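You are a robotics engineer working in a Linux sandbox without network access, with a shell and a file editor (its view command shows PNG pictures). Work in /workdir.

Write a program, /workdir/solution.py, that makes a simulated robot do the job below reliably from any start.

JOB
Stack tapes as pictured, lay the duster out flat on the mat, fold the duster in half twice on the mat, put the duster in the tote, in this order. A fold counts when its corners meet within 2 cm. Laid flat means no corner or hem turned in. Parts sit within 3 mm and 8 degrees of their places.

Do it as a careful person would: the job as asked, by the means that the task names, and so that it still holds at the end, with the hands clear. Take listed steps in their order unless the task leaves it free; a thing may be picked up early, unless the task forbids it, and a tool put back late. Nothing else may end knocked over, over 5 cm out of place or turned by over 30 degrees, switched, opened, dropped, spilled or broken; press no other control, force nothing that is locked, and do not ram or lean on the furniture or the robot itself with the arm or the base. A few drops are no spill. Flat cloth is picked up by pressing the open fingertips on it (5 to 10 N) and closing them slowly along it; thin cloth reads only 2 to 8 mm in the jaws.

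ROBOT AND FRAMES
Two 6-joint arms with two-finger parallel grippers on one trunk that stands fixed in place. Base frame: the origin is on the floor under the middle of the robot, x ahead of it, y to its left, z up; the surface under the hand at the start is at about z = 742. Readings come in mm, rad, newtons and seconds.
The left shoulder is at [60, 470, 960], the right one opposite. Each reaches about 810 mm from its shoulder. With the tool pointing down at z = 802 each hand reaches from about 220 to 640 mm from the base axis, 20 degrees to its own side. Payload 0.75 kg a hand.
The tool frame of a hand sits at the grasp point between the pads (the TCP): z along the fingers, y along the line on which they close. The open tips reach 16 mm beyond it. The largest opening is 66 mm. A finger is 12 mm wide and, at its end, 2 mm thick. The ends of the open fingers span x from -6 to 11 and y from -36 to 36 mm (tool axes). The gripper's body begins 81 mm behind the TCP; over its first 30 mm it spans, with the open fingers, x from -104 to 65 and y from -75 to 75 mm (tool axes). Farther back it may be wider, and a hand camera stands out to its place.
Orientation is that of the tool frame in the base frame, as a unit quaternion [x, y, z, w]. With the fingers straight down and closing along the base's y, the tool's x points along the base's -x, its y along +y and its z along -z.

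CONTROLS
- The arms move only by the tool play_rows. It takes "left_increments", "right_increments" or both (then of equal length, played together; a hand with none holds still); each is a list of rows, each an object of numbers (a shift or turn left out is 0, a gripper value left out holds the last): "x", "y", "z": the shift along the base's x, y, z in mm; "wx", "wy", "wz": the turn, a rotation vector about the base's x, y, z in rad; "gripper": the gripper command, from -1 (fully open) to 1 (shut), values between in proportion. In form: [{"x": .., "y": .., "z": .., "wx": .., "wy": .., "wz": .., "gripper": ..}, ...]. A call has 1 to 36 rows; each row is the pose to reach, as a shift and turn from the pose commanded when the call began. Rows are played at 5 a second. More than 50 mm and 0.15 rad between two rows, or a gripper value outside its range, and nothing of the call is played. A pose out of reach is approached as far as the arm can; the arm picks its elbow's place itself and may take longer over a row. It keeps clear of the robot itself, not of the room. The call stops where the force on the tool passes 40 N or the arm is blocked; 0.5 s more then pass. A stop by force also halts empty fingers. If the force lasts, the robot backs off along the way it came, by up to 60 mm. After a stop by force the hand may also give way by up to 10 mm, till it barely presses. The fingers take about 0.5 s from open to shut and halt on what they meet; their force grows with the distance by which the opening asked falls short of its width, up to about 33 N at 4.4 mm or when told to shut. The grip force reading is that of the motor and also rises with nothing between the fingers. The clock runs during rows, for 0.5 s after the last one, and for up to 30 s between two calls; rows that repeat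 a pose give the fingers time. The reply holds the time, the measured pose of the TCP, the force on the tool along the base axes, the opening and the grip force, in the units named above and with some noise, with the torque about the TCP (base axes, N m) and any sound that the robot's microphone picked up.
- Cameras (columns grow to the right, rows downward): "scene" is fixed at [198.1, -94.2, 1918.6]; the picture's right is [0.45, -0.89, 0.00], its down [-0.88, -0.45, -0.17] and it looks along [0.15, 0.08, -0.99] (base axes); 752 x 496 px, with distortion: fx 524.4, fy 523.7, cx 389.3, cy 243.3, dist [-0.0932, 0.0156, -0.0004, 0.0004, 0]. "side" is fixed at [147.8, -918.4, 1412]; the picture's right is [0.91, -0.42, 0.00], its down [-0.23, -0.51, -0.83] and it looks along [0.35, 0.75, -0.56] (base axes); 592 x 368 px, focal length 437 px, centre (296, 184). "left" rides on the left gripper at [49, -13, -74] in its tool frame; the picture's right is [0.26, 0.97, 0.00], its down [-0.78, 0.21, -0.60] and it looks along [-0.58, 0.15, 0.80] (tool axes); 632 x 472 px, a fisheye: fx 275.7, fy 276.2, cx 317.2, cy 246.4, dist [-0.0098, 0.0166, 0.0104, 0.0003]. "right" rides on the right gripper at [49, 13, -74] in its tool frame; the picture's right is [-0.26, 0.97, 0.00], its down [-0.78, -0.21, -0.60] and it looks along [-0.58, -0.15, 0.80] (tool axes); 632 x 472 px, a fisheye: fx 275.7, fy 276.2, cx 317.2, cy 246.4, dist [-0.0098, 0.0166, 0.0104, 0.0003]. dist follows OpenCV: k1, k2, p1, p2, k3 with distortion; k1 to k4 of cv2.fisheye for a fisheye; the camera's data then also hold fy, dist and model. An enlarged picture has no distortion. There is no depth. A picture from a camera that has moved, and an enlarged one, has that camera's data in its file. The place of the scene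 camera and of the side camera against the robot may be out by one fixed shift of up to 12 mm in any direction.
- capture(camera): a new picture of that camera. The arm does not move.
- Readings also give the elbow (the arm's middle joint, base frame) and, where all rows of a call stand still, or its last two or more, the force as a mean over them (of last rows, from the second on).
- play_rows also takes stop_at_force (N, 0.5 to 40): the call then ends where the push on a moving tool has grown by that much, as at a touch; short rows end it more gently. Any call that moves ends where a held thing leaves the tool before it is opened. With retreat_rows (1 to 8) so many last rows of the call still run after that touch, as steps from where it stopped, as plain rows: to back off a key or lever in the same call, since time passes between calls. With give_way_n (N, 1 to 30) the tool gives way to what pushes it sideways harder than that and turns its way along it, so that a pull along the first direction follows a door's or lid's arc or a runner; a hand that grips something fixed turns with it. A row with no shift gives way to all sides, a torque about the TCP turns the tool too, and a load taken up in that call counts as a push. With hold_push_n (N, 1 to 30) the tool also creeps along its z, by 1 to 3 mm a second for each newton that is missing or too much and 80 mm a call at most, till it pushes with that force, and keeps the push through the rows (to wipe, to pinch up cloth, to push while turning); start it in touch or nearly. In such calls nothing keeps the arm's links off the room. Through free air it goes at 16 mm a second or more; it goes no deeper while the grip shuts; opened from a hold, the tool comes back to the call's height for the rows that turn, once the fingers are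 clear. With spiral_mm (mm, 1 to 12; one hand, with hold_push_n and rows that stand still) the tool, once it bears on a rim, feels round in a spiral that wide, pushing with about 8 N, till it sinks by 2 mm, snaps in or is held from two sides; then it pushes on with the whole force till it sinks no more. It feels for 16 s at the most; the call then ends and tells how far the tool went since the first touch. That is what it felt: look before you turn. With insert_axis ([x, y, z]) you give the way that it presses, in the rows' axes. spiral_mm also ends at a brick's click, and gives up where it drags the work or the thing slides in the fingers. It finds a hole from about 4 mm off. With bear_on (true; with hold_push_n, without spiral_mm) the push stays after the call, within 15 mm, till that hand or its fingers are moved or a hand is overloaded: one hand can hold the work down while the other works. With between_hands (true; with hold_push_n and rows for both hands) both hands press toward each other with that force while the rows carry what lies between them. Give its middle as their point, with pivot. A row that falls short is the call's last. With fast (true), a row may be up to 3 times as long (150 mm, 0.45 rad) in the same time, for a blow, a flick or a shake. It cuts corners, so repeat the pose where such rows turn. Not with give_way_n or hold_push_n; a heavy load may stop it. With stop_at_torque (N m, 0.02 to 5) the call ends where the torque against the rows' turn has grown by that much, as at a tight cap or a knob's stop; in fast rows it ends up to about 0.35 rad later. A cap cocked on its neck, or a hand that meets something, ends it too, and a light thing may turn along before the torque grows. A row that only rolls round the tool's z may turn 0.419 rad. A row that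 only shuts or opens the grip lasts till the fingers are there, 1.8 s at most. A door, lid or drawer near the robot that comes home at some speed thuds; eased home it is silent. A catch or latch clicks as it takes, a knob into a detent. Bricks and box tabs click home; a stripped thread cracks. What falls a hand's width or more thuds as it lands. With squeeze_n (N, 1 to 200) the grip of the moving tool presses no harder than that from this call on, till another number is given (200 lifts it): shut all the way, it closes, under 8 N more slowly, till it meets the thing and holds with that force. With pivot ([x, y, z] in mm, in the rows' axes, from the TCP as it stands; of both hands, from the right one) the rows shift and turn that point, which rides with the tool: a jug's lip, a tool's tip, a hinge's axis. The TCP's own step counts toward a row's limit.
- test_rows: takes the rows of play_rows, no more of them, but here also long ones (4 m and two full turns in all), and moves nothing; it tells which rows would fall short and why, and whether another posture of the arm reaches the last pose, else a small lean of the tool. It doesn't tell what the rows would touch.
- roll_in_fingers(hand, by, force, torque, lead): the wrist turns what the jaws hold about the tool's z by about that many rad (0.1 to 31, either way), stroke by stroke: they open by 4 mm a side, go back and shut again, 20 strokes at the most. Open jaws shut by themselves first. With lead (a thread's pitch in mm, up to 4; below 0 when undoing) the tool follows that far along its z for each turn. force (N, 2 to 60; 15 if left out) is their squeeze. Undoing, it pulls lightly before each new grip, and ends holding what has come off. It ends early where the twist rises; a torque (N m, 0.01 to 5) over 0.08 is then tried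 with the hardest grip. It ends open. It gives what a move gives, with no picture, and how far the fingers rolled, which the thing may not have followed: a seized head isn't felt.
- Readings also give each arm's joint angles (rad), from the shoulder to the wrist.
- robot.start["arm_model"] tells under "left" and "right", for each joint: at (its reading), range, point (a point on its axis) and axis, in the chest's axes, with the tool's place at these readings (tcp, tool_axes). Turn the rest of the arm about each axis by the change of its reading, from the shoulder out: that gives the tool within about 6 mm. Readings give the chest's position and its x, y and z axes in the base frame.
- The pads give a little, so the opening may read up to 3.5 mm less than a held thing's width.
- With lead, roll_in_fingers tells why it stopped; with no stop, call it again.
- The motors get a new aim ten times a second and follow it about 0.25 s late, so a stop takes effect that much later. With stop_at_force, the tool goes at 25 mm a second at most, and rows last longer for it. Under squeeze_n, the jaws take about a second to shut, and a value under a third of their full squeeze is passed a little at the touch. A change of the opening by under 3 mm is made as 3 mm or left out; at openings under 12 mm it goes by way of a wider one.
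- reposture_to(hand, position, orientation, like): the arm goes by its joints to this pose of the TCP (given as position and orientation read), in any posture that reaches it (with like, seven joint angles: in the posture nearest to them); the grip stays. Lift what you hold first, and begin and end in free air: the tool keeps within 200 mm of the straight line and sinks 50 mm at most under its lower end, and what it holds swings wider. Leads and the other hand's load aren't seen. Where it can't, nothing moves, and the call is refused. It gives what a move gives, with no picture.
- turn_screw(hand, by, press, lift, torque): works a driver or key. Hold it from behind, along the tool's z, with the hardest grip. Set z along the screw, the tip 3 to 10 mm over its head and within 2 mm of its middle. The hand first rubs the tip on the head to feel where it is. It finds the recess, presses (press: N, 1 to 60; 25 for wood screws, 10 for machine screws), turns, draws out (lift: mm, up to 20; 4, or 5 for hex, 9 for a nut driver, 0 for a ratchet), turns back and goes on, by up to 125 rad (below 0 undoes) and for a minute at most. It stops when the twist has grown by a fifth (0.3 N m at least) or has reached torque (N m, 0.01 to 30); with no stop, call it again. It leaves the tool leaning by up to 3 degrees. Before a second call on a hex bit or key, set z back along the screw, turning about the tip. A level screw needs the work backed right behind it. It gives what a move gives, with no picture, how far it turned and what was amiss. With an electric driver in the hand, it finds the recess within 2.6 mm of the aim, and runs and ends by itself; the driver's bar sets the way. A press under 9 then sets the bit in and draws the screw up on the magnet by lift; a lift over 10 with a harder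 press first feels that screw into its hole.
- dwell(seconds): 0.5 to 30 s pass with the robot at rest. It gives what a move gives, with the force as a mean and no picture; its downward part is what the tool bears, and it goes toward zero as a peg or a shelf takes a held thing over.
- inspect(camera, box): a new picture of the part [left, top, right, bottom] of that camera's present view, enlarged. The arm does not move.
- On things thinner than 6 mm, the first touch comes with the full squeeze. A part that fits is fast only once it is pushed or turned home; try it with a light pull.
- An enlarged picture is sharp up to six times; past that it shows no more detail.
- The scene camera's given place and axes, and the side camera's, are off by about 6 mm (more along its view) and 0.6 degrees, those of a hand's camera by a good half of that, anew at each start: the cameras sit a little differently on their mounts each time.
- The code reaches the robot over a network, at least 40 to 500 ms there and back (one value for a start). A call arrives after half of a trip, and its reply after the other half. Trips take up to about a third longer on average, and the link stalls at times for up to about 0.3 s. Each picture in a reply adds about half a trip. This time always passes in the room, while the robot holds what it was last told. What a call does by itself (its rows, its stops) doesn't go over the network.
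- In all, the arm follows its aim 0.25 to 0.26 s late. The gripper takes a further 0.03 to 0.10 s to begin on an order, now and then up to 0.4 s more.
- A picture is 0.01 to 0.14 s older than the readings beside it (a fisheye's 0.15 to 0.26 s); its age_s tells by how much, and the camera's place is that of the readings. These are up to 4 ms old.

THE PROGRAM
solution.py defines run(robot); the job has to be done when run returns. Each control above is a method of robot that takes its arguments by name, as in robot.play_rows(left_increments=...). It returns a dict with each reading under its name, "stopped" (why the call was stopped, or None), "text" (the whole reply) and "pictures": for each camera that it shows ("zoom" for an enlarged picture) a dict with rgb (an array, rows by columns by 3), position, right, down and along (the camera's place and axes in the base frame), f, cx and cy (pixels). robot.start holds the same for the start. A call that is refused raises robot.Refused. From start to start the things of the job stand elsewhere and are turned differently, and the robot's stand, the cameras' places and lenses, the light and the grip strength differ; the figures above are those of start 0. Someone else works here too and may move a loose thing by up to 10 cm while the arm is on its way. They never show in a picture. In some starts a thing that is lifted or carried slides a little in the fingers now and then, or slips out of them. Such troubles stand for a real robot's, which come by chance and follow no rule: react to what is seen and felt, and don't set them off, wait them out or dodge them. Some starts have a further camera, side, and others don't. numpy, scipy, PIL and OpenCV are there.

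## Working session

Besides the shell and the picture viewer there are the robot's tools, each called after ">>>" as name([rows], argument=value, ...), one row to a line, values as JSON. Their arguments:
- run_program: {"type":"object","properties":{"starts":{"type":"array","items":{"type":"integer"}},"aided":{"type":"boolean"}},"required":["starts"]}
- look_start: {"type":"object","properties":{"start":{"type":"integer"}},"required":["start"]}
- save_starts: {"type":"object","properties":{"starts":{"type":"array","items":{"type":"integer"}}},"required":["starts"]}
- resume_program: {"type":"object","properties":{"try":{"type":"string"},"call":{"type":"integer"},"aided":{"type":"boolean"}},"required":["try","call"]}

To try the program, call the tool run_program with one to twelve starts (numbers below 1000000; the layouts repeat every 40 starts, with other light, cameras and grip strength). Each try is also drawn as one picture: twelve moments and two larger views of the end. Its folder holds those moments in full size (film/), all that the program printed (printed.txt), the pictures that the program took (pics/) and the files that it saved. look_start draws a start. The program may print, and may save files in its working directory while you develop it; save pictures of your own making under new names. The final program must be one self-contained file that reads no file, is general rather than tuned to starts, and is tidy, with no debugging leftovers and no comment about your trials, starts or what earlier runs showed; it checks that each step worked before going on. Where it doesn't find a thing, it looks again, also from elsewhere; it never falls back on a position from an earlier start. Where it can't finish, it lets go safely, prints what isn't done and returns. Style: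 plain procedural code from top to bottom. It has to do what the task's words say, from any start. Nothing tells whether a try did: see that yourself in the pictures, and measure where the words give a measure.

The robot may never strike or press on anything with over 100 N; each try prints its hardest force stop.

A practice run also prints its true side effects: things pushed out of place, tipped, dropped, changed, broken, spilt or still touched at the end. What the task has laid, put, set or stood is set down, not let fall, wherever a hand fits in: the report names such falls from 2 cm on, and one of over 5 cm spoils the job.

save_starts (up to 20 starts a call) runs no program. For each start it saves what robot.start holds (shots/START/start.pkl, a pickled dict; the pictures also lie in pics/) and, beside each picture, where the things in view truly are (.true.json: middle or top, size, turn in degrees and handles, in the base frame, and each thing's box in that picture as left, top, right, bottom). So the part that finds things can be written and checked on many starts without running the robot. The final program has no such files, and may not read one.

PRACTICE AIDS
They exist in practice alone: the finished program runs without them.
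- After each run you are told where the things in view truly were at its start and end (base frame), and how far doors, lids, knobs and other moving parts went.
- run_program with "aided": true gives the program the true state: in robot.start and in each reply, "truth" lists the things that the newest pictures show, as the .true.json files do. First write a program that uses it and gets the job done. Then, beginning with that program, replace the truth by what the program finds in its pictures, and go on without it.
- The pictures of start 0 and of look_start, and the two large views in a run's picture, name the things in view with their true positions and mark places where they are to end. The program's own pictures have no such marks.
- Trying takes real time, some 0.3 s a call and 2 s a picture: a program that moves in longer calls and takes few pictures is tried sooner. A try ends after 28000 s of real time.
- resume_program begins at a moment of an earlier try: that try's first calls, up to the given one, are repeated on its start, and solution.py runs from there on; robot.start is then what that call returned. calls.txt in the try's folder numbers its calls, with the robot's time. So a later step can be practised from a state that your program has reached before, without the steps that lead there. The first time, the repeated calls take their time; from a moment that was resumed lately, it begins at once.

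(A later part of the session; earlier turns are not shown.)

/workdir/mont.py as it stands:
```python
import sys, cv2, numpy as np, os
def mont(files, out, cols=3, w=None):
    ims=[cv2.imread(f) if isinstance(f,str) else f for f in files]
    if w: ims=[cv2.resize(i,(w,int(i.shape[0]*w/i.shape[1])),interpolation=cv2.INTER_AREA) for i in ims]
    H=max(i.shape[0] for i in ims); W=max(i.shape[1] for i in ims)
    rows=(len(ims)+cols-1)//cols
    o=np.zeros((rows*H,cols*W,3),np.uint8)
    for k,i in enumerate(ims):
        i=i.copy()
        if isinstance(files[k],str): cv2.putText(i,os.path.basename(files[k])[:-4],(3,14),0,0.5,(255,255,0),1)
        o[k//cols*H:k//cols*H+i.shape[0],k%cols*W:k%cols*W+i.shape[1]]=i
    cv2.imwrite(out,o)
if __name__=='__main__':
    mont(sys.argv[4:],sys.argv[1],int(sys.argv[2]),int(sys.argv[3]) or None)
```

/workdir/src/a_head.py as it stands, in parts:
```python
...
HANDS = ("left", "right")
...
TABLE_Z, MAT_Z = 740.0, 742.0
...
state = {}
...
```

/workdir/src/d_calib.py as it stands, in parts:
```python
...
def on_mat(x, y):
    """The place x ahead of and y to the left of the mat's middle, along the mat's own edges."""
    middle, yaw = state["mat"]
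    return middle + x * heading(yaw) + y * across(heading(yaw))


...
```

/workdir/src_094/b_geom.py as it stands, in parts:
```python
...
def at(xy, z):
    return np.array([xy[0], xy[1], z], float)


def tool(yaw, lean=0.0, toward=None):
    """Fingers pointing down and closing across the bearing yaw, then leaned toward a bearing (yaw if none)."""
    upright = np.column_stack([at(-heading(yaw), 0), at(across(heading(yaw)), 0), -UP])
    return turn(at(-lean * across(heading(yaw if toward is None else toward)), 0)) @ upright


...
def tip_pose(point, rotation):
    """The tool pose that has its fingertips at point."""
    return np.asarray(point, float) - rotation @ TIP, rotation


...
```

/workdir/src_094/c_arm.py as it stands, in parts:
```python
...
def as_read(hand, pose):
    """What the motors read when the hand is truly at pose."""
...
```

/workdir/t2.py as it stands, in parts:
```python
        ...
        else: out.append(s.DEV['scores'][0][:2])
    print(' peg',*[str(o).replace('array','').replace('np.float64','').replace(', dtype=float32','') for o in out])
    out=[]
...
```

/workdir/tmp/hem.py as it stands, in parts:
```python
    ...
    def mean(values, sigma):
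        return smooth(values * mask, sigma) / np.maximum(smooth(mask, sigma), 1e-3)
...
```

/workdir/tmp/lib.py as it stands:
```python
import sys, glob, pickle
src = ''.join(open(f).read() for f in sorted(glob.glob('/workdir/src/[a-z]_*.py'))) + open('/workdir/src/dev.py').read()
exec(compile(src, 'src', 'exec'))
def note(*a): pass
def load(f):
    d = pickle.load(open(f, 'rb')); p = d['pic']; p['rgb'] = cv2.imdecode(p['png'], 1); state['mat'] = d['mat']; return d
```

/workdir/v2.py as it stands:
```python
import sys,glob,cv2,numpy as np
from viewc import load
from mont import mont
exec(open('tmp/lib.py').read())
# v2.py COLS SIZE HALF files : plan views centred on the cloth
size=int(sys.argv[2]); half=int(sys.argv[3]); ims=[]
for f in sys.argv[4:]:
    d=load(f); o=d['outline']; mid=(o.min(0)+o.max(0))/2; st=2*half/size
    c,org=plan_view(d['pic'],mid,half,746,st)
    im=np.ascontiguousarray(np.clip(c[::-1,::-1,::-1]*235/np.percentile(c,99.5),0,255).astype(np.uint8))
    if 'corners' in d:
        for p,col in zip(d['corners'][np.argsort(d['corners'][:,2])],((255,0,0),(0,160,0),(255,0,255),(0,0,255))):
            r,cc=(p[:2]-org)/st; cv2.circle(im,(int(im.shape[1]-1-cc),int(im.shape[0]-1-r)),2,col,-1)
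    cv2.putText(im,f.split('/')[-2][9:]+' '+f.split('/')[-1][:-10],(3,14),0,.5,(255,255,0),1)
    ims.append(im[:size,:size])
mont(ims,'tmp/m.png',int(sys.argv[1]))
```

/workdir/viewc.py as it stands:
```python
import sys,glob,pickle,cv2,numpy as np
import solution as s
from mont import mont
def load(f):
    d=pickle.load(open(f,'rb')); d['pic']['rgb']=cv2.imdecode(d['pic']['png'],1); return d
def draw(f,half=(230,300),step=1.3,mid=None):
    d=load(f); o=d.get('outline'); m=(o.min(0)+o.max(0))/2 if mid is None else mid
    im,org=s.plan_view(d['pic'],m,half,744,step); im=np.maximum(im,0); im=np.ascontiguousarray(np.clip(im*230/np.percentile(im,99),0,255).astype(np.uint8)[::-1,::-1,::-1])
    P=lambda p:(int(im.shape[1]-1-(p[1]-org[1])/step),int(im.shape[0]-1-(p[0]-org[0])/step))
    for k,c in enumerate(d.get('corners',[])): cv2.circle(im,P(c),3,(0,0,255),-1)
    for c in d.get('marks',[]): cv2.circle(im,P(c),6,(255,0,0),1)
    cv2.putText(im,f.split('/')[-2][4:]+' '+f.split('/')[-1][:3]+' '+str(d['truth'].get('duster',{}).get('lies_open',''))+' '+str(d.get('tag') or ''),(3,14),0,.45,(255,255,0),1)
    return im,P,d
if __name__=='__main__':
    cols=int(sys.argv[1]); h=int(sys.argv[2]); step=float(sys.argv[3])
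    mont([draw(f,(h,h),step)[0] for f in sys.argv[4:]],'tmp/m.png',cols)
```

View /workdir/tmp/m.png

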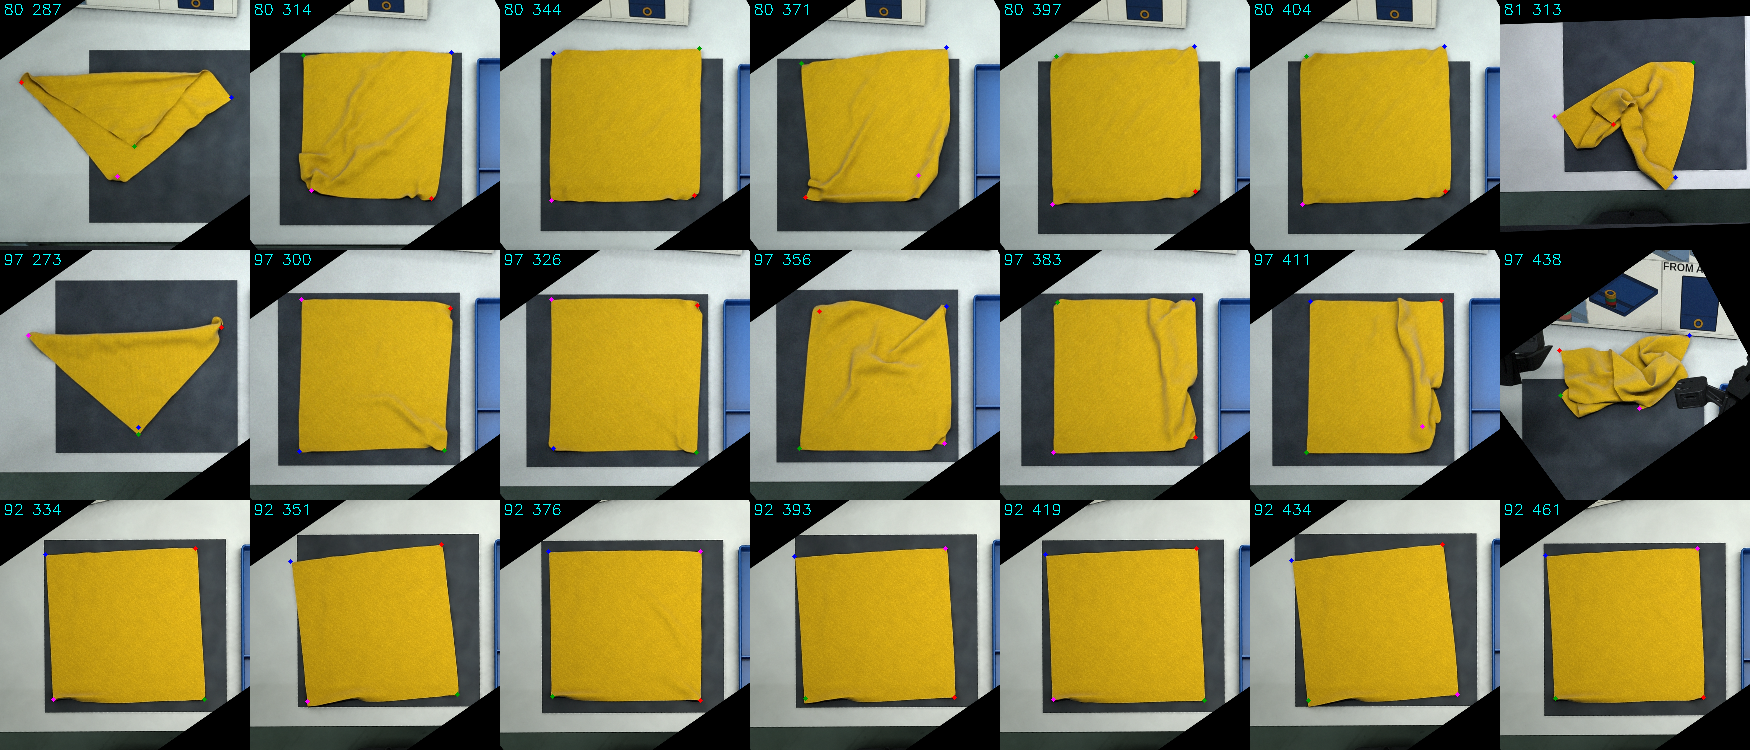

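```bash
cd /workdir && python3 - <<'EOF'
exec(open('/workdir/tmp/lib.py').read())
for d in sorted(glob.glob('/workdir/runs/102_*')+glob.glob('/workdir/runs/094_*')):
    g=sorted(glob.glob(d+'/*_state.pkl'))
    if not g: continue
    st,tr,n=pickle.load(open(g[0],'rb')); state.update(st)
    off=st['mat'][0]-tr['mat']['top'][:2]
    e=[st['errors'][h][9:11] for h in HANDS]
    w=[]
    for h in HANDS:
        p=tip_pose(at(on_mat(-100,0),MAT_Z),tool(0)); r=as_read(h,p); w.append(((p[0]-150*p[1][:,2])-(r[0]-150*r[1][:,2]))[:2])
    print(d[-11:], 'off',off, 'foot',np.mean(e,0), 'wrist',np.mean(w,0))
EOF
sed -n '/^\[326 /,/^\[438 /p' runs/102_start97/notes.txt | grep -E "flat\?|hem merit|take|stopped|taut|down|said" | sed 's/np.float64//g; s/; the commanded pose.*//' | cut -c1-200 | uniq; for s in 84 85 86; do grep -B3 -A2 "the force on" runs/102_start$s/notes.txt | cut -c1-220; done
```

```text
094_start42 off [ -9.9 -18.7] foot [ -8.9 -16.7] wrist [-10.4 -10.5]
094_start44 off [8.2 3.9] foot [8.7 5.2] wrist [7.3 5.6]
094_start46 off [-1.3 -2.4] foot [ -4.7 -11.3] wrist [-7.7 -9. ]
094_start50 off [10.4 -2.4] foot [ 8.7 -5.4] wrist [ 2.2 -0.5]
094_start51 off [-9.5  9.8] foot [-7.8  5.1] wrist [-3.8 14.1]
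094_start53 off [7.6 9.8] foot [14.   6.2] wrist [9.1 6.8]
094_start54 off [15.2  4. ] foot [13.8  6.8] wrist [12.  12.5]
094_start55 off [-2.  -6.1] foot [-0.5 -1.2] wrist [ 2.1 -2.6]
094_start56 off [ 1.  -4.1] foot [-0.9 -3.4] wrist [0.5 0.8]
094_start57 off [8.4 1.2] foot [2.2 1.6] wrist [4.6 4.1]
094_start58 off [-10.1   4.7] foot [-5.4  4.4] wrist [-7.4  8.9]
094_start59 off [-6.4  5.5] foot [-13.    3.4] wrist [-15.1   3.5]
102_start80 off [-19.1  16.2] foot [-18.3  16.5] wrist [-17.1  19.4]
102_start81 off [23.9  1.5] foot [16.8 -4.7] wrist [19.9 -1.6]
102_start83 off [ 9.4 -9.5] foot [ 2.  -4.7] wrist [ 4.8 -6.5]
102_start84 off [-12.2   1.4] foot [-11.3   1.9] wrist [-12.8   2.8]
102_start85 off [25.1 14.9] foot [25.3 17.2] wrist [30.1 19.3]
102_start86 off [-4.3  0.1] foot [-8.2 -5.5] wrist [-10.9  -5.6]
102_start87 off [ 1.6 13.5] foot [ 5.  13.9] wrist [ 0.2 22.3]
102_start88 off [2.5 5.1] foot [5.6 3.5] wrist [ 4.9 -2.6]
102_start92 off [13.9  9.9] foot [14.9  7.6] wrist [8.1 8.7]
102_start93 off [ 3.6 -1.3] foot [ 9.7 -7.4] wrist [ 4.9 -5.1]
102_start97 off [3.3 3.1] foot [-1.9  2.3] wrist [0.1 6.1]
[326 510s 1355r] flat? open 0.987 sides [315.1 316.  321.1 306.6] gaps [ 1.3 14.6  3.7  8.6] stray 10.2 at [[-145.0, -165.0], [170.0, -181.0], [172.0, 135.0], [-149.0, 141.0]]
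[326 510s 1356r] hem merit 2.28 of 2.30 length 239 like 0.88
[326 510s 1356r] take {'left': ([-123.0, -163.0], 76, 0.52), 'right': ([117.0, -172.0], 100, 0.72)} None
[338 529s 1406r] stopped: stopped in row 3 (right hand): the held thing left the tool
[347 552s 1492r] taut 237 away False swing -1.55 pull 1.9 1.6
[348 552s 1505r] said: right hand out of reach, approached as far as the arm can: row 9 (row 9: the arm is stretched; short by 7.0 mm and 0.017 rad)
[350 560s 1532r] down [-141.4  107.3] left tip [379.7 192.1 752.9] lag [ 0.6  0.6 -3.1] [-0.2 -0.3  0.2] F [-0.3, 1.0, 2.1] w 2.0 gf 9.8
[350 560s 1532r] down [-141.6 -129.1] right tip [380.  -44.3 757.8] lag [0.3 1.6 1.8] [ 0.1 -0.2 -0.3] F [2.3, 2.0, 2.0] w 1.8 gf 27.4
[356 571s 1552r] flat? open 0.889 sides [268.7 291.2 333.8 318.9] gaps [20.7  6.9 32.9  4.6] stray 31.5 at [[-157.0, -177.0], [112.0, -171.0], [176.0, 113.0], [-156.0, 142.0]]
[356 571s 1552r] hem merit 2.32 of 2.32 length 205 like 0.90
[356 571s 1552r] take {'left': ([-151.0, 105.0], -2, 0.2), 'right': ([-153.0, -100.0], 1, 0.2)} None
[374 606s 1664r] taut 210 away False swing 0.01 pull 3.2 1.9
[375 606s 1674r] said: right hand out of reach, approached as far as the arm can: row 10 (row 10: the arm is stretched; short by 8.0 mm and 0.035 rad)
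[377 615s 1696r] down [-140.8   93.4] left tip [380.3 178.1 757. ] lag [1.3 0.3 1. ] [0.3 0.2 0. ] F [0.5, -1.8, 2.8] w 1.5 gf 26.9
[377 615s 1696r] down [-138.7 -116.7] right tip [382.9 -31.9 758.5] lag [3.2 0.3 2.6] [ 0.4 -0.4  0.1] F [1.8, 3.7, 2.3] w 1.8 gf 27.3
[383 626s 1712r] flat? open 0.929 sides [292.6 314.6 298.3 321.3] gaps [ 2.  20.6  7.7  8.8] stray 16.3 at [[-154.0, 122.0], [-149.0, -171.0], [166.0, -179.0], [167.0, 120.0]]
[383 626s 1715r] hem merit 2.17 of 2.34 length 204 like 0.82
[383 626s 1715r] take {'left': ([-149.0, 90.0], 1, 0.2), 'right': ([-145.0, -113.0], 6, 0.2)} None
[402 666s 1810r] taut 204 away False swing -0.03 pull 1.9 1.5
[405 676s 1847r] down [-141.7   89.3] left tip [379.4 174.  756.3] lag [ 0.3 -0.6  0.3] [-0.1  0.2 -0.1] F [1.7, -0.6, 1.9] w 1.8 gf 27.2
[405 676s 1847r] down [-142.5 -114.6] right tip [379.  -29.8 758.4] lag [-0.4 -0.6  2.4] [-0.   0.3 -0.5] F [-0.1, -1.5, 2.2] w 1.8 gf 26.8
[411 687s 1868r] flat? open 0.872 sides [317.1 284.1 318.8 270.9] gaps [19.5  9.3  4.5  0.7] stray 15.6 at [[-155.0, -154.0], [161.0, -175.0], [165.0, 109.0], [-154.0, 117.0]]
[411 687s 1873r] hem merit 2.12 of 2.41 length 175 like 0.89
[411 687s 1873r] take {'left': ([-150.0, 87.0], 0, 0.3), 'right': ([-150.0, -87.0], 3, 0.3)} None
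[429 727s 1977r] taut 172 away False swing -0.02 pull 2.8 2.1
[431 731s 1995r] stopped: stopped in row 5 (right hand): the force on the tool passed its limit at 40 N (the readings are from after the stop)
[432 733s 2000r] stopped: stopped in row 2 (right hand): the arm was blocked
[432 733s 2000r] said: right hand out of reach, approached as far as the arm can: row 1 (row 1: joint 3 at its end (1 is at the shoulder); short by 11.0 mm and 0.017 rad)
[432 734s 2000r] down [153.   72.7] left tip [ 674.2  158.1 1003.1] lag [0. 0. 0.] [0. 0. 0.] F [-6.2, 2.9, -2.8] w 2.0 gf 3.3
[432 734s 2000r] down [152.2 -97.5] right tip [ 673.7  -12.1 1027.8] lag [0. 0. 0.] [0. 0. 0.] F [-6.4, -0.6, 0.1] w 1.5 gf 26.8
[433 734s 2009r] stopped: stopped in row 3 (right hand): the force on the tool passed its limit at 40 N (the readings are from after the stop)
[434 736s 2011r] stopped: stopped in row 1 (right hand): the arm was blocked
[434 736s 2011r] said: right hand out of reach, approached as far as the arm can: row 1 (row 1: joint 2, 3 at its end (1 is at the shoulder); short by 18.0 mm and 0.07 rad)
[435 738s 2013r] stopped: stopped in row 1 (right hand): the arm was blocked
[436 740s 2014r] stopped: stopped in row 1 (right hand): the arm was blocked
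[36 53s 159r] pick left black [313.7 465.8 760. ] [312.5 465.4 760. ] twist 0.00 lean 0.04
[38 55s 162r] stopped: stopped in row 4 (left hand): the force on the tool passed its limit at 52 N (the readings are from after the stop); the commanded pose is now the measured one
[38 56s 162r] round tape [314.  465.3 745. ] left tip [318.6 465.3 761.4] lag [0. 0. 0.] [0. 0. 0.] F [0.3, -0.5, 3.6] w 65.7 gf 0.0
[46 62s 182r] pick left black [323.3 517.  760. ] [322.9 516.6 760. ] twist 0.00 lean 0.04
[71 105s 248r] over peg [-1.2 -1.   6.2]
[72 106s 250r] on peg [  1.7  -0.8 -10.5]
[72 106s 250r]  right tip [ 380.3 -388.1  816.8] lag [ 1.8 -0.8  1.5] [ 0.  -0.   0.1] F [0.1, 1.3, 2.0] w 55.0 gf 33.1
[73 106s 258r] stopped: stopped in row 9 (right hand): the force on the tool changed by as much as was asked; the commanded pose now lies on the row's line, as far along as the tool got
[73 110s 258r] lowered 2.7 right tip [ 381.5 -387.6  750. ] lag [0. 0. 0.] [0. 0. 0.] F [-1.2, -0.1, 4.5] w 55.0 gf 33.1
[84 119s 285r] pick left red [386.9 156.5 760. ] [386.5 157.7 760. ] twist 0.00 lean 0.12
[104 158s 344r]  right tip [ 351.5 -302.7  817.3] lag [0.5 0.2 2.1] [ 0.1 -0.1  0.2] F [0.3, 0.0, 2.8] w 55.4 gf 33.1
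[105 161s 349r] lowered -0.2 right tip [ 351.5 -302.9  766.1] lag [ 0.5 -0.1  1.3] [ 0.2 -0.2 -0.1] F [0.2, -0.7, 8.9] w 55.4 gf 33.1
[116 170s 370r] pick left green [340.5 521.7 760. ] [340.1 521.3 760. ] twist 0.00 lean 0.04
[118 172s 373r] stopped: stopped in row 3 (left hand): the force on the tool passed its limit at 49 N (the readings are from after the stop); the commanded pose is now the measured one
[118 173s 373r] round tape [341.6 521.6 745. ] left tip [345.9 521.6 761.4] lag [0. 0. 0.] [0. 0. 0.] F [-0.8, 0.0, 3.5] w 65.5 gf 0.0
[126 179s 390r] pick left green [377.3 483.3 760. ] [376.1 482.9 760. ] twist 0.00 lean 0.04
```

```bash
cd /workdir && for d in runs/094_start{42,46,50,54,56,57} runs/102_start{81,83,84,85,86,87,88,93}; do grep -A8 "REP F1" $d/notes.txt | grep -E "REP F1|top corner near" | sed -E 's/^\[[^]]*\] //; s/top corner near score//; s/ \[[^]]*\] box.*//; s/REP F1 //' | tr '\n' '|' | cut -c1-260; echo; done; python3 v2.py 6 300 200 runs/102_start{81/438,83/499,84/386,85/313,86/426,87/422,88/394,93/343,83/584,86/473,85/361,88/442}_cloth.pkl
```

```text
2-1 [ 1. -6.] z [0. 3.] 3-4 [ 4. -4.] z [6. 9.] pairs 6 7| 0.68 fine 0.65| 0.62 fine 0.48|

2-1 [ 4. -1.] z [2. 3.] 3-4 [ 4. -3.] z [0. 3.] pairs 4 6| 0.74 fine 0.84| 0.81 fine 0.85|

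2-1 [7. 8.] z [0. 0.] 3-4 [ 6. -2.] z [ 0. 11.] pairs 11 13| 0.82 fine 0.55| 0.66 fine 0.87|

2-1 [ 7. -5.] z [0. 9.] 3-4 [ 6. -2.] z [0. 8.] pairs 12 10| 0.72 fine 0.61| 0.69 fine 0.75|

2-1 [ 2. -8.] z [ 0. 10.] 3-4 [ 7. -1.] z [ 0. 12.] pairs 13 14| 0.75 fine 0.58| 0.94 fine 0.89|

2-1 [-9. -4.] z [0. 2.] 3-4 [-0. -4.] z [2. 8.] pairs 10 7| 0.58 fine 0.38| 0.74 fine 0.48|

2-1 [ 7. -5.] z [0. 4.] 3-4 [8. 1.] z [5. 7.] pairs 10 9| 0.64 fine 0.78| 0.70 fine 0.87|

2-1 [10. -7.] z [10. 15.] 3-4 [11.  3.] z [1. 8.] pairs 13 13|2-1 [10. -3.] z [ 4. 13.] 3-4 [12.  0.] z [10.  6.] pairs 14 13| 0.71 fine 0.64| 0.53 fine 0.47|

2-1 [13. -6.] z [0. 7.] 3-4 [14. -4.] z [ 1. 20.] pairs 16 24| 0.64 fine 0.22| 0.73 fine 0.69|

2-1 [ 6. -5.] z [11. 15.] 3-4 [ 22. -19.] z [0. 2.] pairs 9 29| 0.34 fine 0.30| 0.51 fine 0.60|

2-1 [ -5. -13.] z [2. 2.] 3-4 [11.  1.] z [0. 6.] pairs 14 12| 0.63 fine 0.39| 0.47 fine 0.69|

2-1 [ 7. -1.] z [ 7. 12.] 3-4 [11. -0.] z [0. 8.] pairs 8 13| 0.80 fine 0.61| 0.61 fine 0.54|

2-1 [ 7. -6.] z [ 0. 13.] 3-4 [13.  7.] z [0. 5.] pairs 16 16| 0.44 fine 0.41| 0.79 fine 0.63|

2-1 [10. -5.] z [ 0. 12.] 3-4 [ 8. -1.] z [ 0. 14.] pairs 16 16| 0.59 fine 0.61| 0.73 fine 0.63|
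```

View /workdir/tmp/m.png

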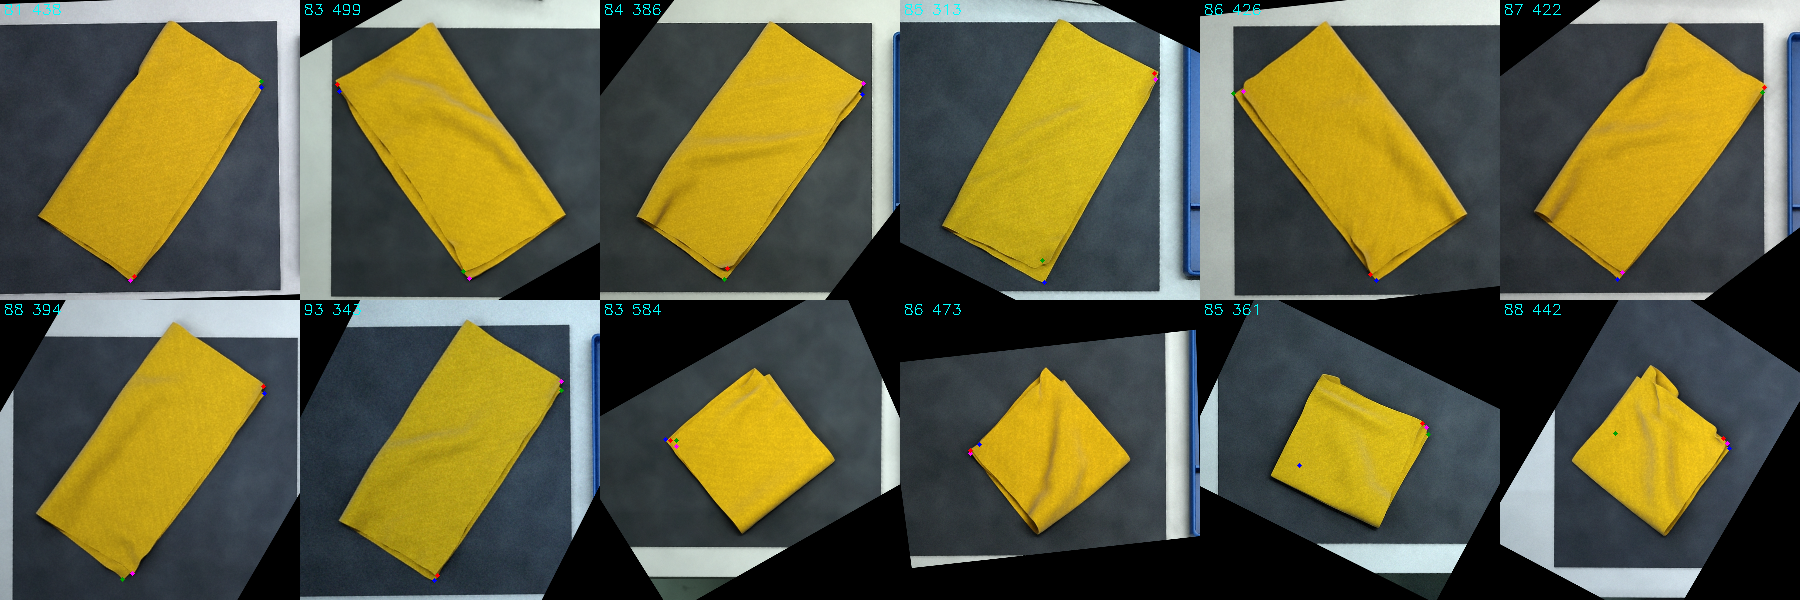

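```bash
cd /workdir; wc -l src/*.py; cat src/a_head.py src/b_geom.py src/c_arm.py
```

```text
    47 src/a_head.py
   173 src/b_geom.py
   221 src/c_arm.py
   186 src/d_calib.py
   118 src/dev.py
   356 src/e_tapes.py
   178 src/f_cloth.py
   266 src/g_grip.py
   218 src/h_spread.py
   308 src/i_fold.py
   120 src/j_job.py
  2191 total
"""Stack four tape rolls on the tote's peg, spread the duster, fold it twice and put it in the tote.

Lengths are mm, angles rad. A pose is a pair (position, rotation matrix). The mat is the common
reference: the scene camera and both arms are calibrated against its edges, and all places below
are in that frame unless they are called "read" (as the motors report them).
"""
import cv2
import numpy as np
from scipy.ndimage import gaussian_filter1d, map_coordinates
from scipy.optimize import least_squares, minimize
from scipy.spatial.transform import Rotation

HANDS = ("left", "right")
OTHER = {"left": "right", "right": "left"}
SIDE = {"left": 1.0, "right": -1.0}
UP = np.array([0.0, 0.0, 1.0])

TABLE_Z, MAT_Z = 740.0, 742.0
MAT_HALF = np.array([180.0, 190.0])
TOTE_HALF, TOTE_FLOOR_Z, TOTE_RIM_Z = np.array([160.0, 115.0]), 744.0, 765.0
COMPARTMENT_X = 45.0                    # the middle of the tote's free compartment, along its long side
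PEG_OFFSET, PEG_TOP_Z, PEG_TOP_RADIUS = 116.0, 824.0, 11.3
TAPE_ORDER = ("black", "red", "green", "yellow")        # from the bottom up, as the leaflet pictures it
TAPE_RADIUS, TAPE_HEIGHT, CORE_RADIUS = 29.0, 19.0, 17.6
DUSTER_SIDE, TWILL_PITCH = 316.0, 13.7  # the pitch of the weave's diagonal ribs is taken along a hem
UPPER_ARM, FOREARM, WRIST_TO_TCP = 305.9, 300.0, 199.7
OPENING = 66.0
BODY_FRONT_X, BODY_TOP_Z = 175.0, 835.0
GRIPPER_HULL = np.array([(x, side * y, z) for side in (-1, 1) for x, y, z in
                         ((65, 78, -81), (-20, 78, -81), (-109, 35, -81), (75, 20, -70), (10, 55, -55), (60, 60, -150))])
GRIP_MARGIN = 8.0                       # how far outside the cloth's edge the outer finger lands
HEM_SPAN, PLEAT_SPAN = 28.0, 60.0       # the narrow opening stands a hem up uncreased; the wide one takes a stiff pleat
INSET = 30                              # a hem is held this far from its corner, which a grip would leave curled
TAB = 12.0                              # how far a held edge falls beyond the fingers when they let go
HANG = 302.0                            # how much of the duster hangs below a held hem
FOLD_SKEW = 0.6                         # how far the folded duster's long side is turned from straight ahead
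MEET = 20.0                             # how close the corners of a fold have to lie
FOLD_ATTEMPTS = 8
TIP = np.array([5.0, 0.0, 16.0])        # midway between the fingertips, in the tool frame

state = {}


class Unfinished(Exception):
    """A step cannot be completed."""


# ---------------------------------------------------------------- geometry

def unit(v):
    v = np.asarray(v, float)
    return v / np.maximum(np.linalg.norm(v, axis=-1, keepdims=True), 1e-9)


def norm(v):
    return np.linalg.norm(v, axis=-1)


def turn(rotvec):
    return cv2.Rodrigues(np.asarray(rotvec, float))[0]


def turn_between(start, end):
    return Rotation.from_matrix(end @ start.T).as_rotvec()


def wrap(angle, period=2 * np.pi):
    return (angle + period / 2) % period - period / 2


def bearing(v):
    return np.arctan2(v[1], v[0])


def heading(yaw):
    return np.array([np.cos(yaw), np.sin(yaw)])


def across(v):
    """The plane vector turned a quarter turn to the left."""
    return np.array([-v[1], v[0]])


def at(xy, z):
    return np.array([xy[0], xy[1], z], float)


def tool(yaw, lean=0.0, toward=None):
    """Fingers pointing down and closing across the bearing yaw, then leaned toward a bearing (yaw if none)."""
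    upright = np.column_stack([at(-heading(yaw), 0), at(across(heading(yaw)), 0), -UP])
    return turn(at(-lean * across(heading(yaw if toward is None else toward)), 0)) @ upright


def tilt_of(rotation):
    """The rotation vector by which a tool leans from pointing straight down."""
    axis = np.cross(-UP, rotation[:, 2])
    return unit(axis) * np.arctan2(norm(axis), -rotation[2, 2])


def yaw_of(rotation):
    """The yaw of a tool rotation once its lean is taken out."""
    return bearing(-(turn(-tilt_of(rotation)) @ rotation)[:2, 0])


def tip_pose(point, rotation):
    """The tool pose that has its fingertips at point."""
    return np.asarray(point, float) - rotation @ TIP, rotation


def line(start, end, count):
    return list(np.linspace(start, end, count + 1)[1:])


def blend(start, end, share):
    return (start[0] + share * (end[0] - start[0]),
            turn(share * turn_between(start[1], end[1])) @ start[1])


# ---------------------------------------------------------------- cameras

def given_pose(pic):
    u, _, v = np.linalg.svd(np.column_stack([pic["right"], pic["down"], pic["along"]]))
    return np.array(pic["position"], float), u @ v


def project(pic, points, pose=None):
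    """Pixels at which points appear."""
    place, axes = pose or pic["pose"]
    x, y, z = ((np.atleast_2d(points) - place) @ axes).T
    if pic.get("model") == "fisheye":
        radius = np.maximum(np.hypot(x, y), 1e-9)
        angle = np.arctan2(radius, z)
        scale = angle * np.polyval(np.r_[pic["dist"][::-1], 1], angle ** 2) / radius
        x, y = x * scale, y * scale
    else:
        x, y = x / np.maximum(z, 1), y / np.maximum(z, 1)
        if "dist" in pic:
            k1, k2, p1, p2, k3 = pic["dist"]
            r2 = np.minimum(x * x + y * y, 2.0)
            scale = 1 + r2 * (k1 + r2 * (k2 + r2 * k3))
            x, y = (x * scale + 2 * p1 * x * y + p2 * (r2 + 2 * x * x),
                    y * scale + 2 * p2 * x * y + p1 * (r2 + 2 * y * y))
    return np.column_stack([pic["f"] * x + pic["cx"], pic.get("fy", pic["f"]) * y + pic["cy"]])


def sample(image, pixels):
    """Values of a one-channel image at pixels (..., 2); NaN outside it."""
    return map_coordinates(image, [pixels[..., 1], pixels[..., 0]], order=1, cval=np.nan)


def smooth(image, sigma):
    return cv2.GaussianBlur(image.astype(np.float32), (0, 0), sigma)


def plan_view(pic, middle, half, z, step):
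    """The picture redrawn on the level z: rows run along x, columns along y, step mm a pixel.

    Returns the colours (negative where the picture ends) and the place of pixel (0, 0)."""
    half = np.broadcast_to(half, 2)
    origin = np.asarray(middle, float)[:2] - half
    x, y = np.meshgrid(*[origin[i] + step * np.arange(int(2 * half[i] / step) + 1) for i in (0, 1)], indexing="ij")
    pixels = project(pic, np.column_stack([x.ravel(), y.ravel(), np.full(x.size, z)]))
    pixels = pixels.reshape(*x.shape, 2).astype(np.float32)
    colours = cv2.remap(pic["rgb"].astype(np.float32), pixels, None, cv2.INTER_LINEAR, borderValue=(-1, -1, -1))
    return colours, origin


def edge_normals(pic, points, tangents, outward, pose):
    """Pixels of points on an edge and the picture's unit normals there, pointing outward."""
    pixels = project(pic, points, pose)
    along = unit(project(pic, points + 0.1 * tangents, pose) - pixels)
    normals = np.column_stack([along[:, 1], -along[:, 0]])
    sense = np.sign(((project(pic, points + 0.1 * outward, pose) - pixels) * normals).sum(1))
    return pixels, normals * sense[:, None]


def strongest_steps(pixels, normals, width, strength):
    """Where, within width pixels along each normal, strength(lines of pixels) peaks, and how high."""
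    offsets = np.arange(-width - 3, width + 3.01, 0.5)
    score = np.nan_to_num(strength(pixels[:, None] + offsets[None, :, None] * normals[:, None]))
    best = np.clip(score.argmax(1), 1, score.shape[1] - 2)
    before, peak, after = (score[np.arange(len(best)), best + i] for i in (-1, 0, 1))
    shift = np.clip(0.5 * (before - after) / np.minimum(before - 2 * peak + after, -1e-6), -1, 1)
    return pixels + (offsets[6:-6][best] + 0.5 * shift)[:, None] * normals, peak


def rise(values):
    """The growth over one pixel along the lines that strongest_steps samples."""
    return values[:, 7:-5] - values[:, 5:-7]


def edge_misfit(pic, edge, pose):
    points, pixels, normals = edge
    return ((project(pic, points, pose) - pixels) * normals).sum(1)


def look(camera):
    """A new picture, with the camera's calibrated pose under "pose"."""
    pic = dict(state["robot"].capture(camera=camera)["pictures"][camera])
    if camera in HANDS:
        pic["given"], pic["read"] = given_pose(pic), read_pose(camera)
        pic["joints"] = joint_axes(camera, pic["read"])
        pic["pose"] = hand_camera_pose(pic, state["errors"][camera])
    else:
        pic["pose"] = state.get("scene_pose") or given_pose(pic)
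    return pic


def look_closely(middle, radius):
    """An enlarged scene picture of all that lies within radius of the point middle."""
    scene = state["scene"]
    ring = [middle + at(radius * heading(a), 0) for a in np.linspace(0, 2 * np.pi, 16)]
    pixels = project(scene, np.array(ring))
    size = scene["rgb"].shape[1::-1]
    box = np.r_[np.clip(pixels.min(0), 0, size), np.clip(pixels.max(0), 0, size)]
    pic = dict(state["robot"].inspect(camera="scene", box=[int(v) for v in box])["pictures"]["zoom"])
    pic["pose"] = state["scene_pose"]
    return pic


# ---------------------------------------------------------------- the arms

def read_pose(hand):
    reading = state["reading"]
    return (np.array(reading[hand + "_position"], float),
            Rotation.from_quat(reading[hand + "_orientation"]).as_matrix())


def grip_width(hand):
    return state["reading"][hand + "_grip_width"]


def upper_arm_angles(hand, pose):
    """Wrist place from the shoulder and the upper arm's angle over the level, elbow up."""
    wrist = pose[0] - WRIST_TO_TCP * pose[1][:, 2] - state["shoulder"][hand]
    span = norm(wrist)
    bend = np.arccos(np.clip((UPPER_ARM ** 2 + span ** 2 - FOREARM ** 2) / (2 * UPPER_ARM * span), -1, 1))
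    return wrist, np.arcsin(wrist[2] / span) + bend


def joint_axes(hand, pose):
    """A point on each joint's axis and the axis, from the shoulder out."""
    shoulder = state["shoulder"][hand]
    wrist, slope = upper_arm_angles(hand, pose)
    out = unit(wrist[:2])
    level = at(across(out), 0)
    elbow = UPPER_ARM * at(np.cos(slope) * out, np.sin(slope))
    forearm = unit(wrist - elbow)
    pitch = unit(np.cross(forearm, pose[1][:, 2]) + 0.01 * level)
    return [(shoulder, UP), (shoulder, level), (shoulder + elbow, level), (shoulder + wrist, forearm),
            (shoulder + wrist, pitch * np.sign(pitch @ level)), (shoulder + wrist, pose[1][:, 2])]


def arm_error(joints, errors):
    """The rigid move (rotation, shift) from where the hand is read to where it is.

    errors: six joint offsets, the turn and shift of the arm's foot, the shift and turn of the camera."""
    rotation, shift = np.eye(3), np.zeros(3)
    turns = [(point, axis * angle) for (point, axis), angle in zip(joints, errors[:6])]
    for point, rotvec in turns[::-1] + [(joints[0][0], errors[6:9])]:
        step = turn(rotvec)
        rotation, shift = step @ rotation, step @ (shift - point) + point
    return rotation, shift + errors[9:12]


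def mounted(pose, errors):
    return pose[0] + pose[1] @ errors[12:15], pose[1] @ turn(errors[15:18])


def hand_camera_pose(pic, errors):
    rotation, shift = arm_error(pic["joints"], errors)
    place, axes = mounted(pic["given"], errors)
    return rotation @ place + shift, rotation @ axes


def where(hand):
    """The hand's true pose."""
    pose = read_pose(hand)
    rotation, shift = arm_error(joint_axes(hand, pose), state["errors"][hand])
    return rotation @ pose[0] + shift, rotation @ pose[1]


def tip(hand):
    place, rotation = where(hand)
    return place + rotation @ TIP


def as_read(hand, pose):
    """What the motors read when the hand is truly at pose."""
    guess = pose
    for _ in range(2):
        rotation, shift = arm_error(joint_axes(hand, guess), state["errors"][hand])
        guess = rotation.T @ (pose[0] - shift), rotation.T @ pose[1]
    return guess


def in_reach(hand, pose, spare=0.0):
    wrist, slope = upper_arm_angles(hand, as_read(hand, pose))
    return 170 < norm(wrist[:2]) and norm(wrist) < 588 - spare and slope > 0.19


def outward(hand, point):
    """The bearing of point from the hand's shoulder."""
    return bearing(np.asarray(point)[:2] - state["shoulder"][hand][:2])


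def least_lean(hand, point, yaw, toward=None, most=0.8, spare=0.0):
    """The smallest lean with which the fingertips reach point, or None."""
    for lean in np.arange(0, most + 0.01, 0.04):
        if in_reach(hand, tip_pose(point, tool(yaw, lean, toward)), spare):
            return lean
    return None


def leaning(hand, point, rotation):
    """The pose with the fingertips at point in this rotation, leaned outward as far as it takes to reach."""
    axis = at(-across(heading(outward(hand, point))), 0)
    for lean in np.arange(0, 1.3, 0.04):
        pose = tip_pose(point, turn(lean * axis) @ rotation)
        if in_reach(hand, pose, 4):
            break
    return pose


def reaching(hand, point, yaw=None, lean=0.0):
    """The pose with the fingertips at point that leans outward by lean, or by as much more as it takes."""
    toward = outward(hand, point)
    return leaning(hand, point, tool(toward if yaw is None else yaw, lean, toward))


# ---------------------------------------------------------------- moving

def grip_value(width):
    return float(np.clip(1 - 2 * width / OPENING, -1, 1))


def bent(hand, pose):
    """The read pose, drawn in where it would stretch the elbow straight."""
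    wrist = upper_arm_angles(hand, pose)[0]
    return pose[0] - max(0.0, norm(wrist) - 597) * unit(wrist), pose[1]


def play(paths, widths=None, **options):
    """Play the paths (hand: one true pose a row). widths: hand: opening, one for all rows or one a row."""
    count = len(next(iter(paths.values())))
    rows = []
    for index in range(count):
        last = rows[-1][1] if rows else state["aim"]
        poses = {hand: bent(hand, as_read(hand, path[index])) for hand, path in paths.items()}
        parts = 1 + int(max(max(norm(poses[hand][0] - last[hand][0]) / 49, norm(turn_between(last[hand][1], poses[hand][1])) / 0.147)
                            for hand in paths))
        rows += [(index, {hand: blend(last[hand], poses[hand], (part + 1) / parts) for hand in paths}) for part in range(parts)]
    for first in range(0, len(rows), 36):
        arguments = {hand + "_increments": [] for hand in paths}
        for index, poses in rows[first:first + 36]:
            for hand, pose in poses.items():
                place, rotation = state["aim"][hand]
                row = dict(zip(("x", "y", "z", "wx", "wy", "wz"), np.r_[pose[0] - place, turn_between(rotation, pose[1])].tolist()))
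                if widths and hand in widths:
                    row["gripper"] = grip_value(np.broadcast_to(widths[hand], count)[index])
                arguments[hand + "_increments"].append(row)
        state["reading"] = state["robot"].play_rows(**arguments, **options)
        stopped = state["reading"]["stopped"] or "out of reach" in state["reading"]["text"]
        for hand in paths:
            state["aim"][hand] = read_pose(hand) if stopped or "hold_push_n" in options else poses[hand]
        if stopped:
            return False
    return True


def aimed(hand):
    """The true pose that the hand was last sent to."""
    pose = state["aim"][hand]
    rotation, shift = arm_error(joint_axes(hand, pose), state["errors"][hand])
    return rotation @ pose[0] + shift, rotation @ pose[1]


def move(routes, step=35.0, rest=0, widths=None, **options):
    """Take the hands through their poses (hand: list of poses) together, step mm a row at most.

    The wrist turns the way that keeps it off its end stops."""
    def spelled_out(hand, pose):
        ahead = outward(hand, pose[0])
        return np.r_[pose[0], tilt_of(pose[1]), ahead + wrap(yaw_of(pose[1]) - ahead)]

    paths = {hand: [spelled_out(hand, aimed(hand))] for hand in routes}
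    for leg in range(max(len(route) for route in routes.values())):
        ends = {hand: spelled_out(hand, route[min(leg, len(route) - 1)]) for hand, route in routes.items()}
        ways = [ends[hand] - paths[hand][-1] for hand in routes]
        count = int(max(max(norm(way[:3]) / step, norm(way[3:]) / 0.12) for way in ways)) + 1
        for hand in routes:
            paths[hand] += line(paths[hand][-1], ends[hand], count)
    return play({hand: [(row[:3], turn(row[3:6]) @ tool(row[6])) for row in path[1:] + path[-1:] * rest]
                 for hand, path in paths.items()}, widths, **options)


def trust_reading(hand, share=1.0):
    """Take the hand's present lag behind its command as lasting, so that the next move makes up for it."""
    state["aim"][hand] = blend(state["aim"][hand], read_pose(hand), share)


def settle(poses, tolerance=1.5, height_tolerance=4.0, tries=4):
    """Correct the hands (hand: pose) until friction leaves them close to these poses."""
    for _ in range(tries):
        off = {hand: where(hand)[0] - pose[0] for hand, pose in poses.items()}
        late = [hand for hand in poses if norm(off[hand][:2]) > tolerance or abs(off[hand][2]) > height_tolerance]
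        if not late:
            break
        for hand in late:
            trust_reading(hand)
        move({hand: [poses[hand]] for hand in late}, rest=1)


def set_grip(widths, rows=2, **options):
    return play({hand: [aimed(hand)] * rows for hand in widths}, widths, **options)


def raised(pose, height):
    return pose[0] + height * UP, pose[1]


def parked(hand):
    """A pose beside the work, out of the scene camera's way."""
    return np.array([300.0, 540.0 * SIDE[hand] - 40, 1000.0]), tool(0.0)


def park(hands=HANDS):
    routes = {}
    for hand in hands:
        place, rotation = aimed(hand)
        if norm(place - parked(hand)[0]) > 40:
            over = place + rotation @ TIP
            clear = reaching(hand, at(over, max(over[2], 890)), yaw_of(rotation))
            routes[hand] = [clear, parked(hand)]
    close = norm(tip("left") - tip("right")) < 420
    for group in [[hand] for hand in sorted(routes, key=lambda hand: tip(hand)[0])] if close else [list(routes)] * bool(routes):
        move({hand: routes[hand] for hand in group}, step=45, widths={hand: OPENING for hand in group})
        for hand in group:
            trust_reading(hand, 0.7)
```

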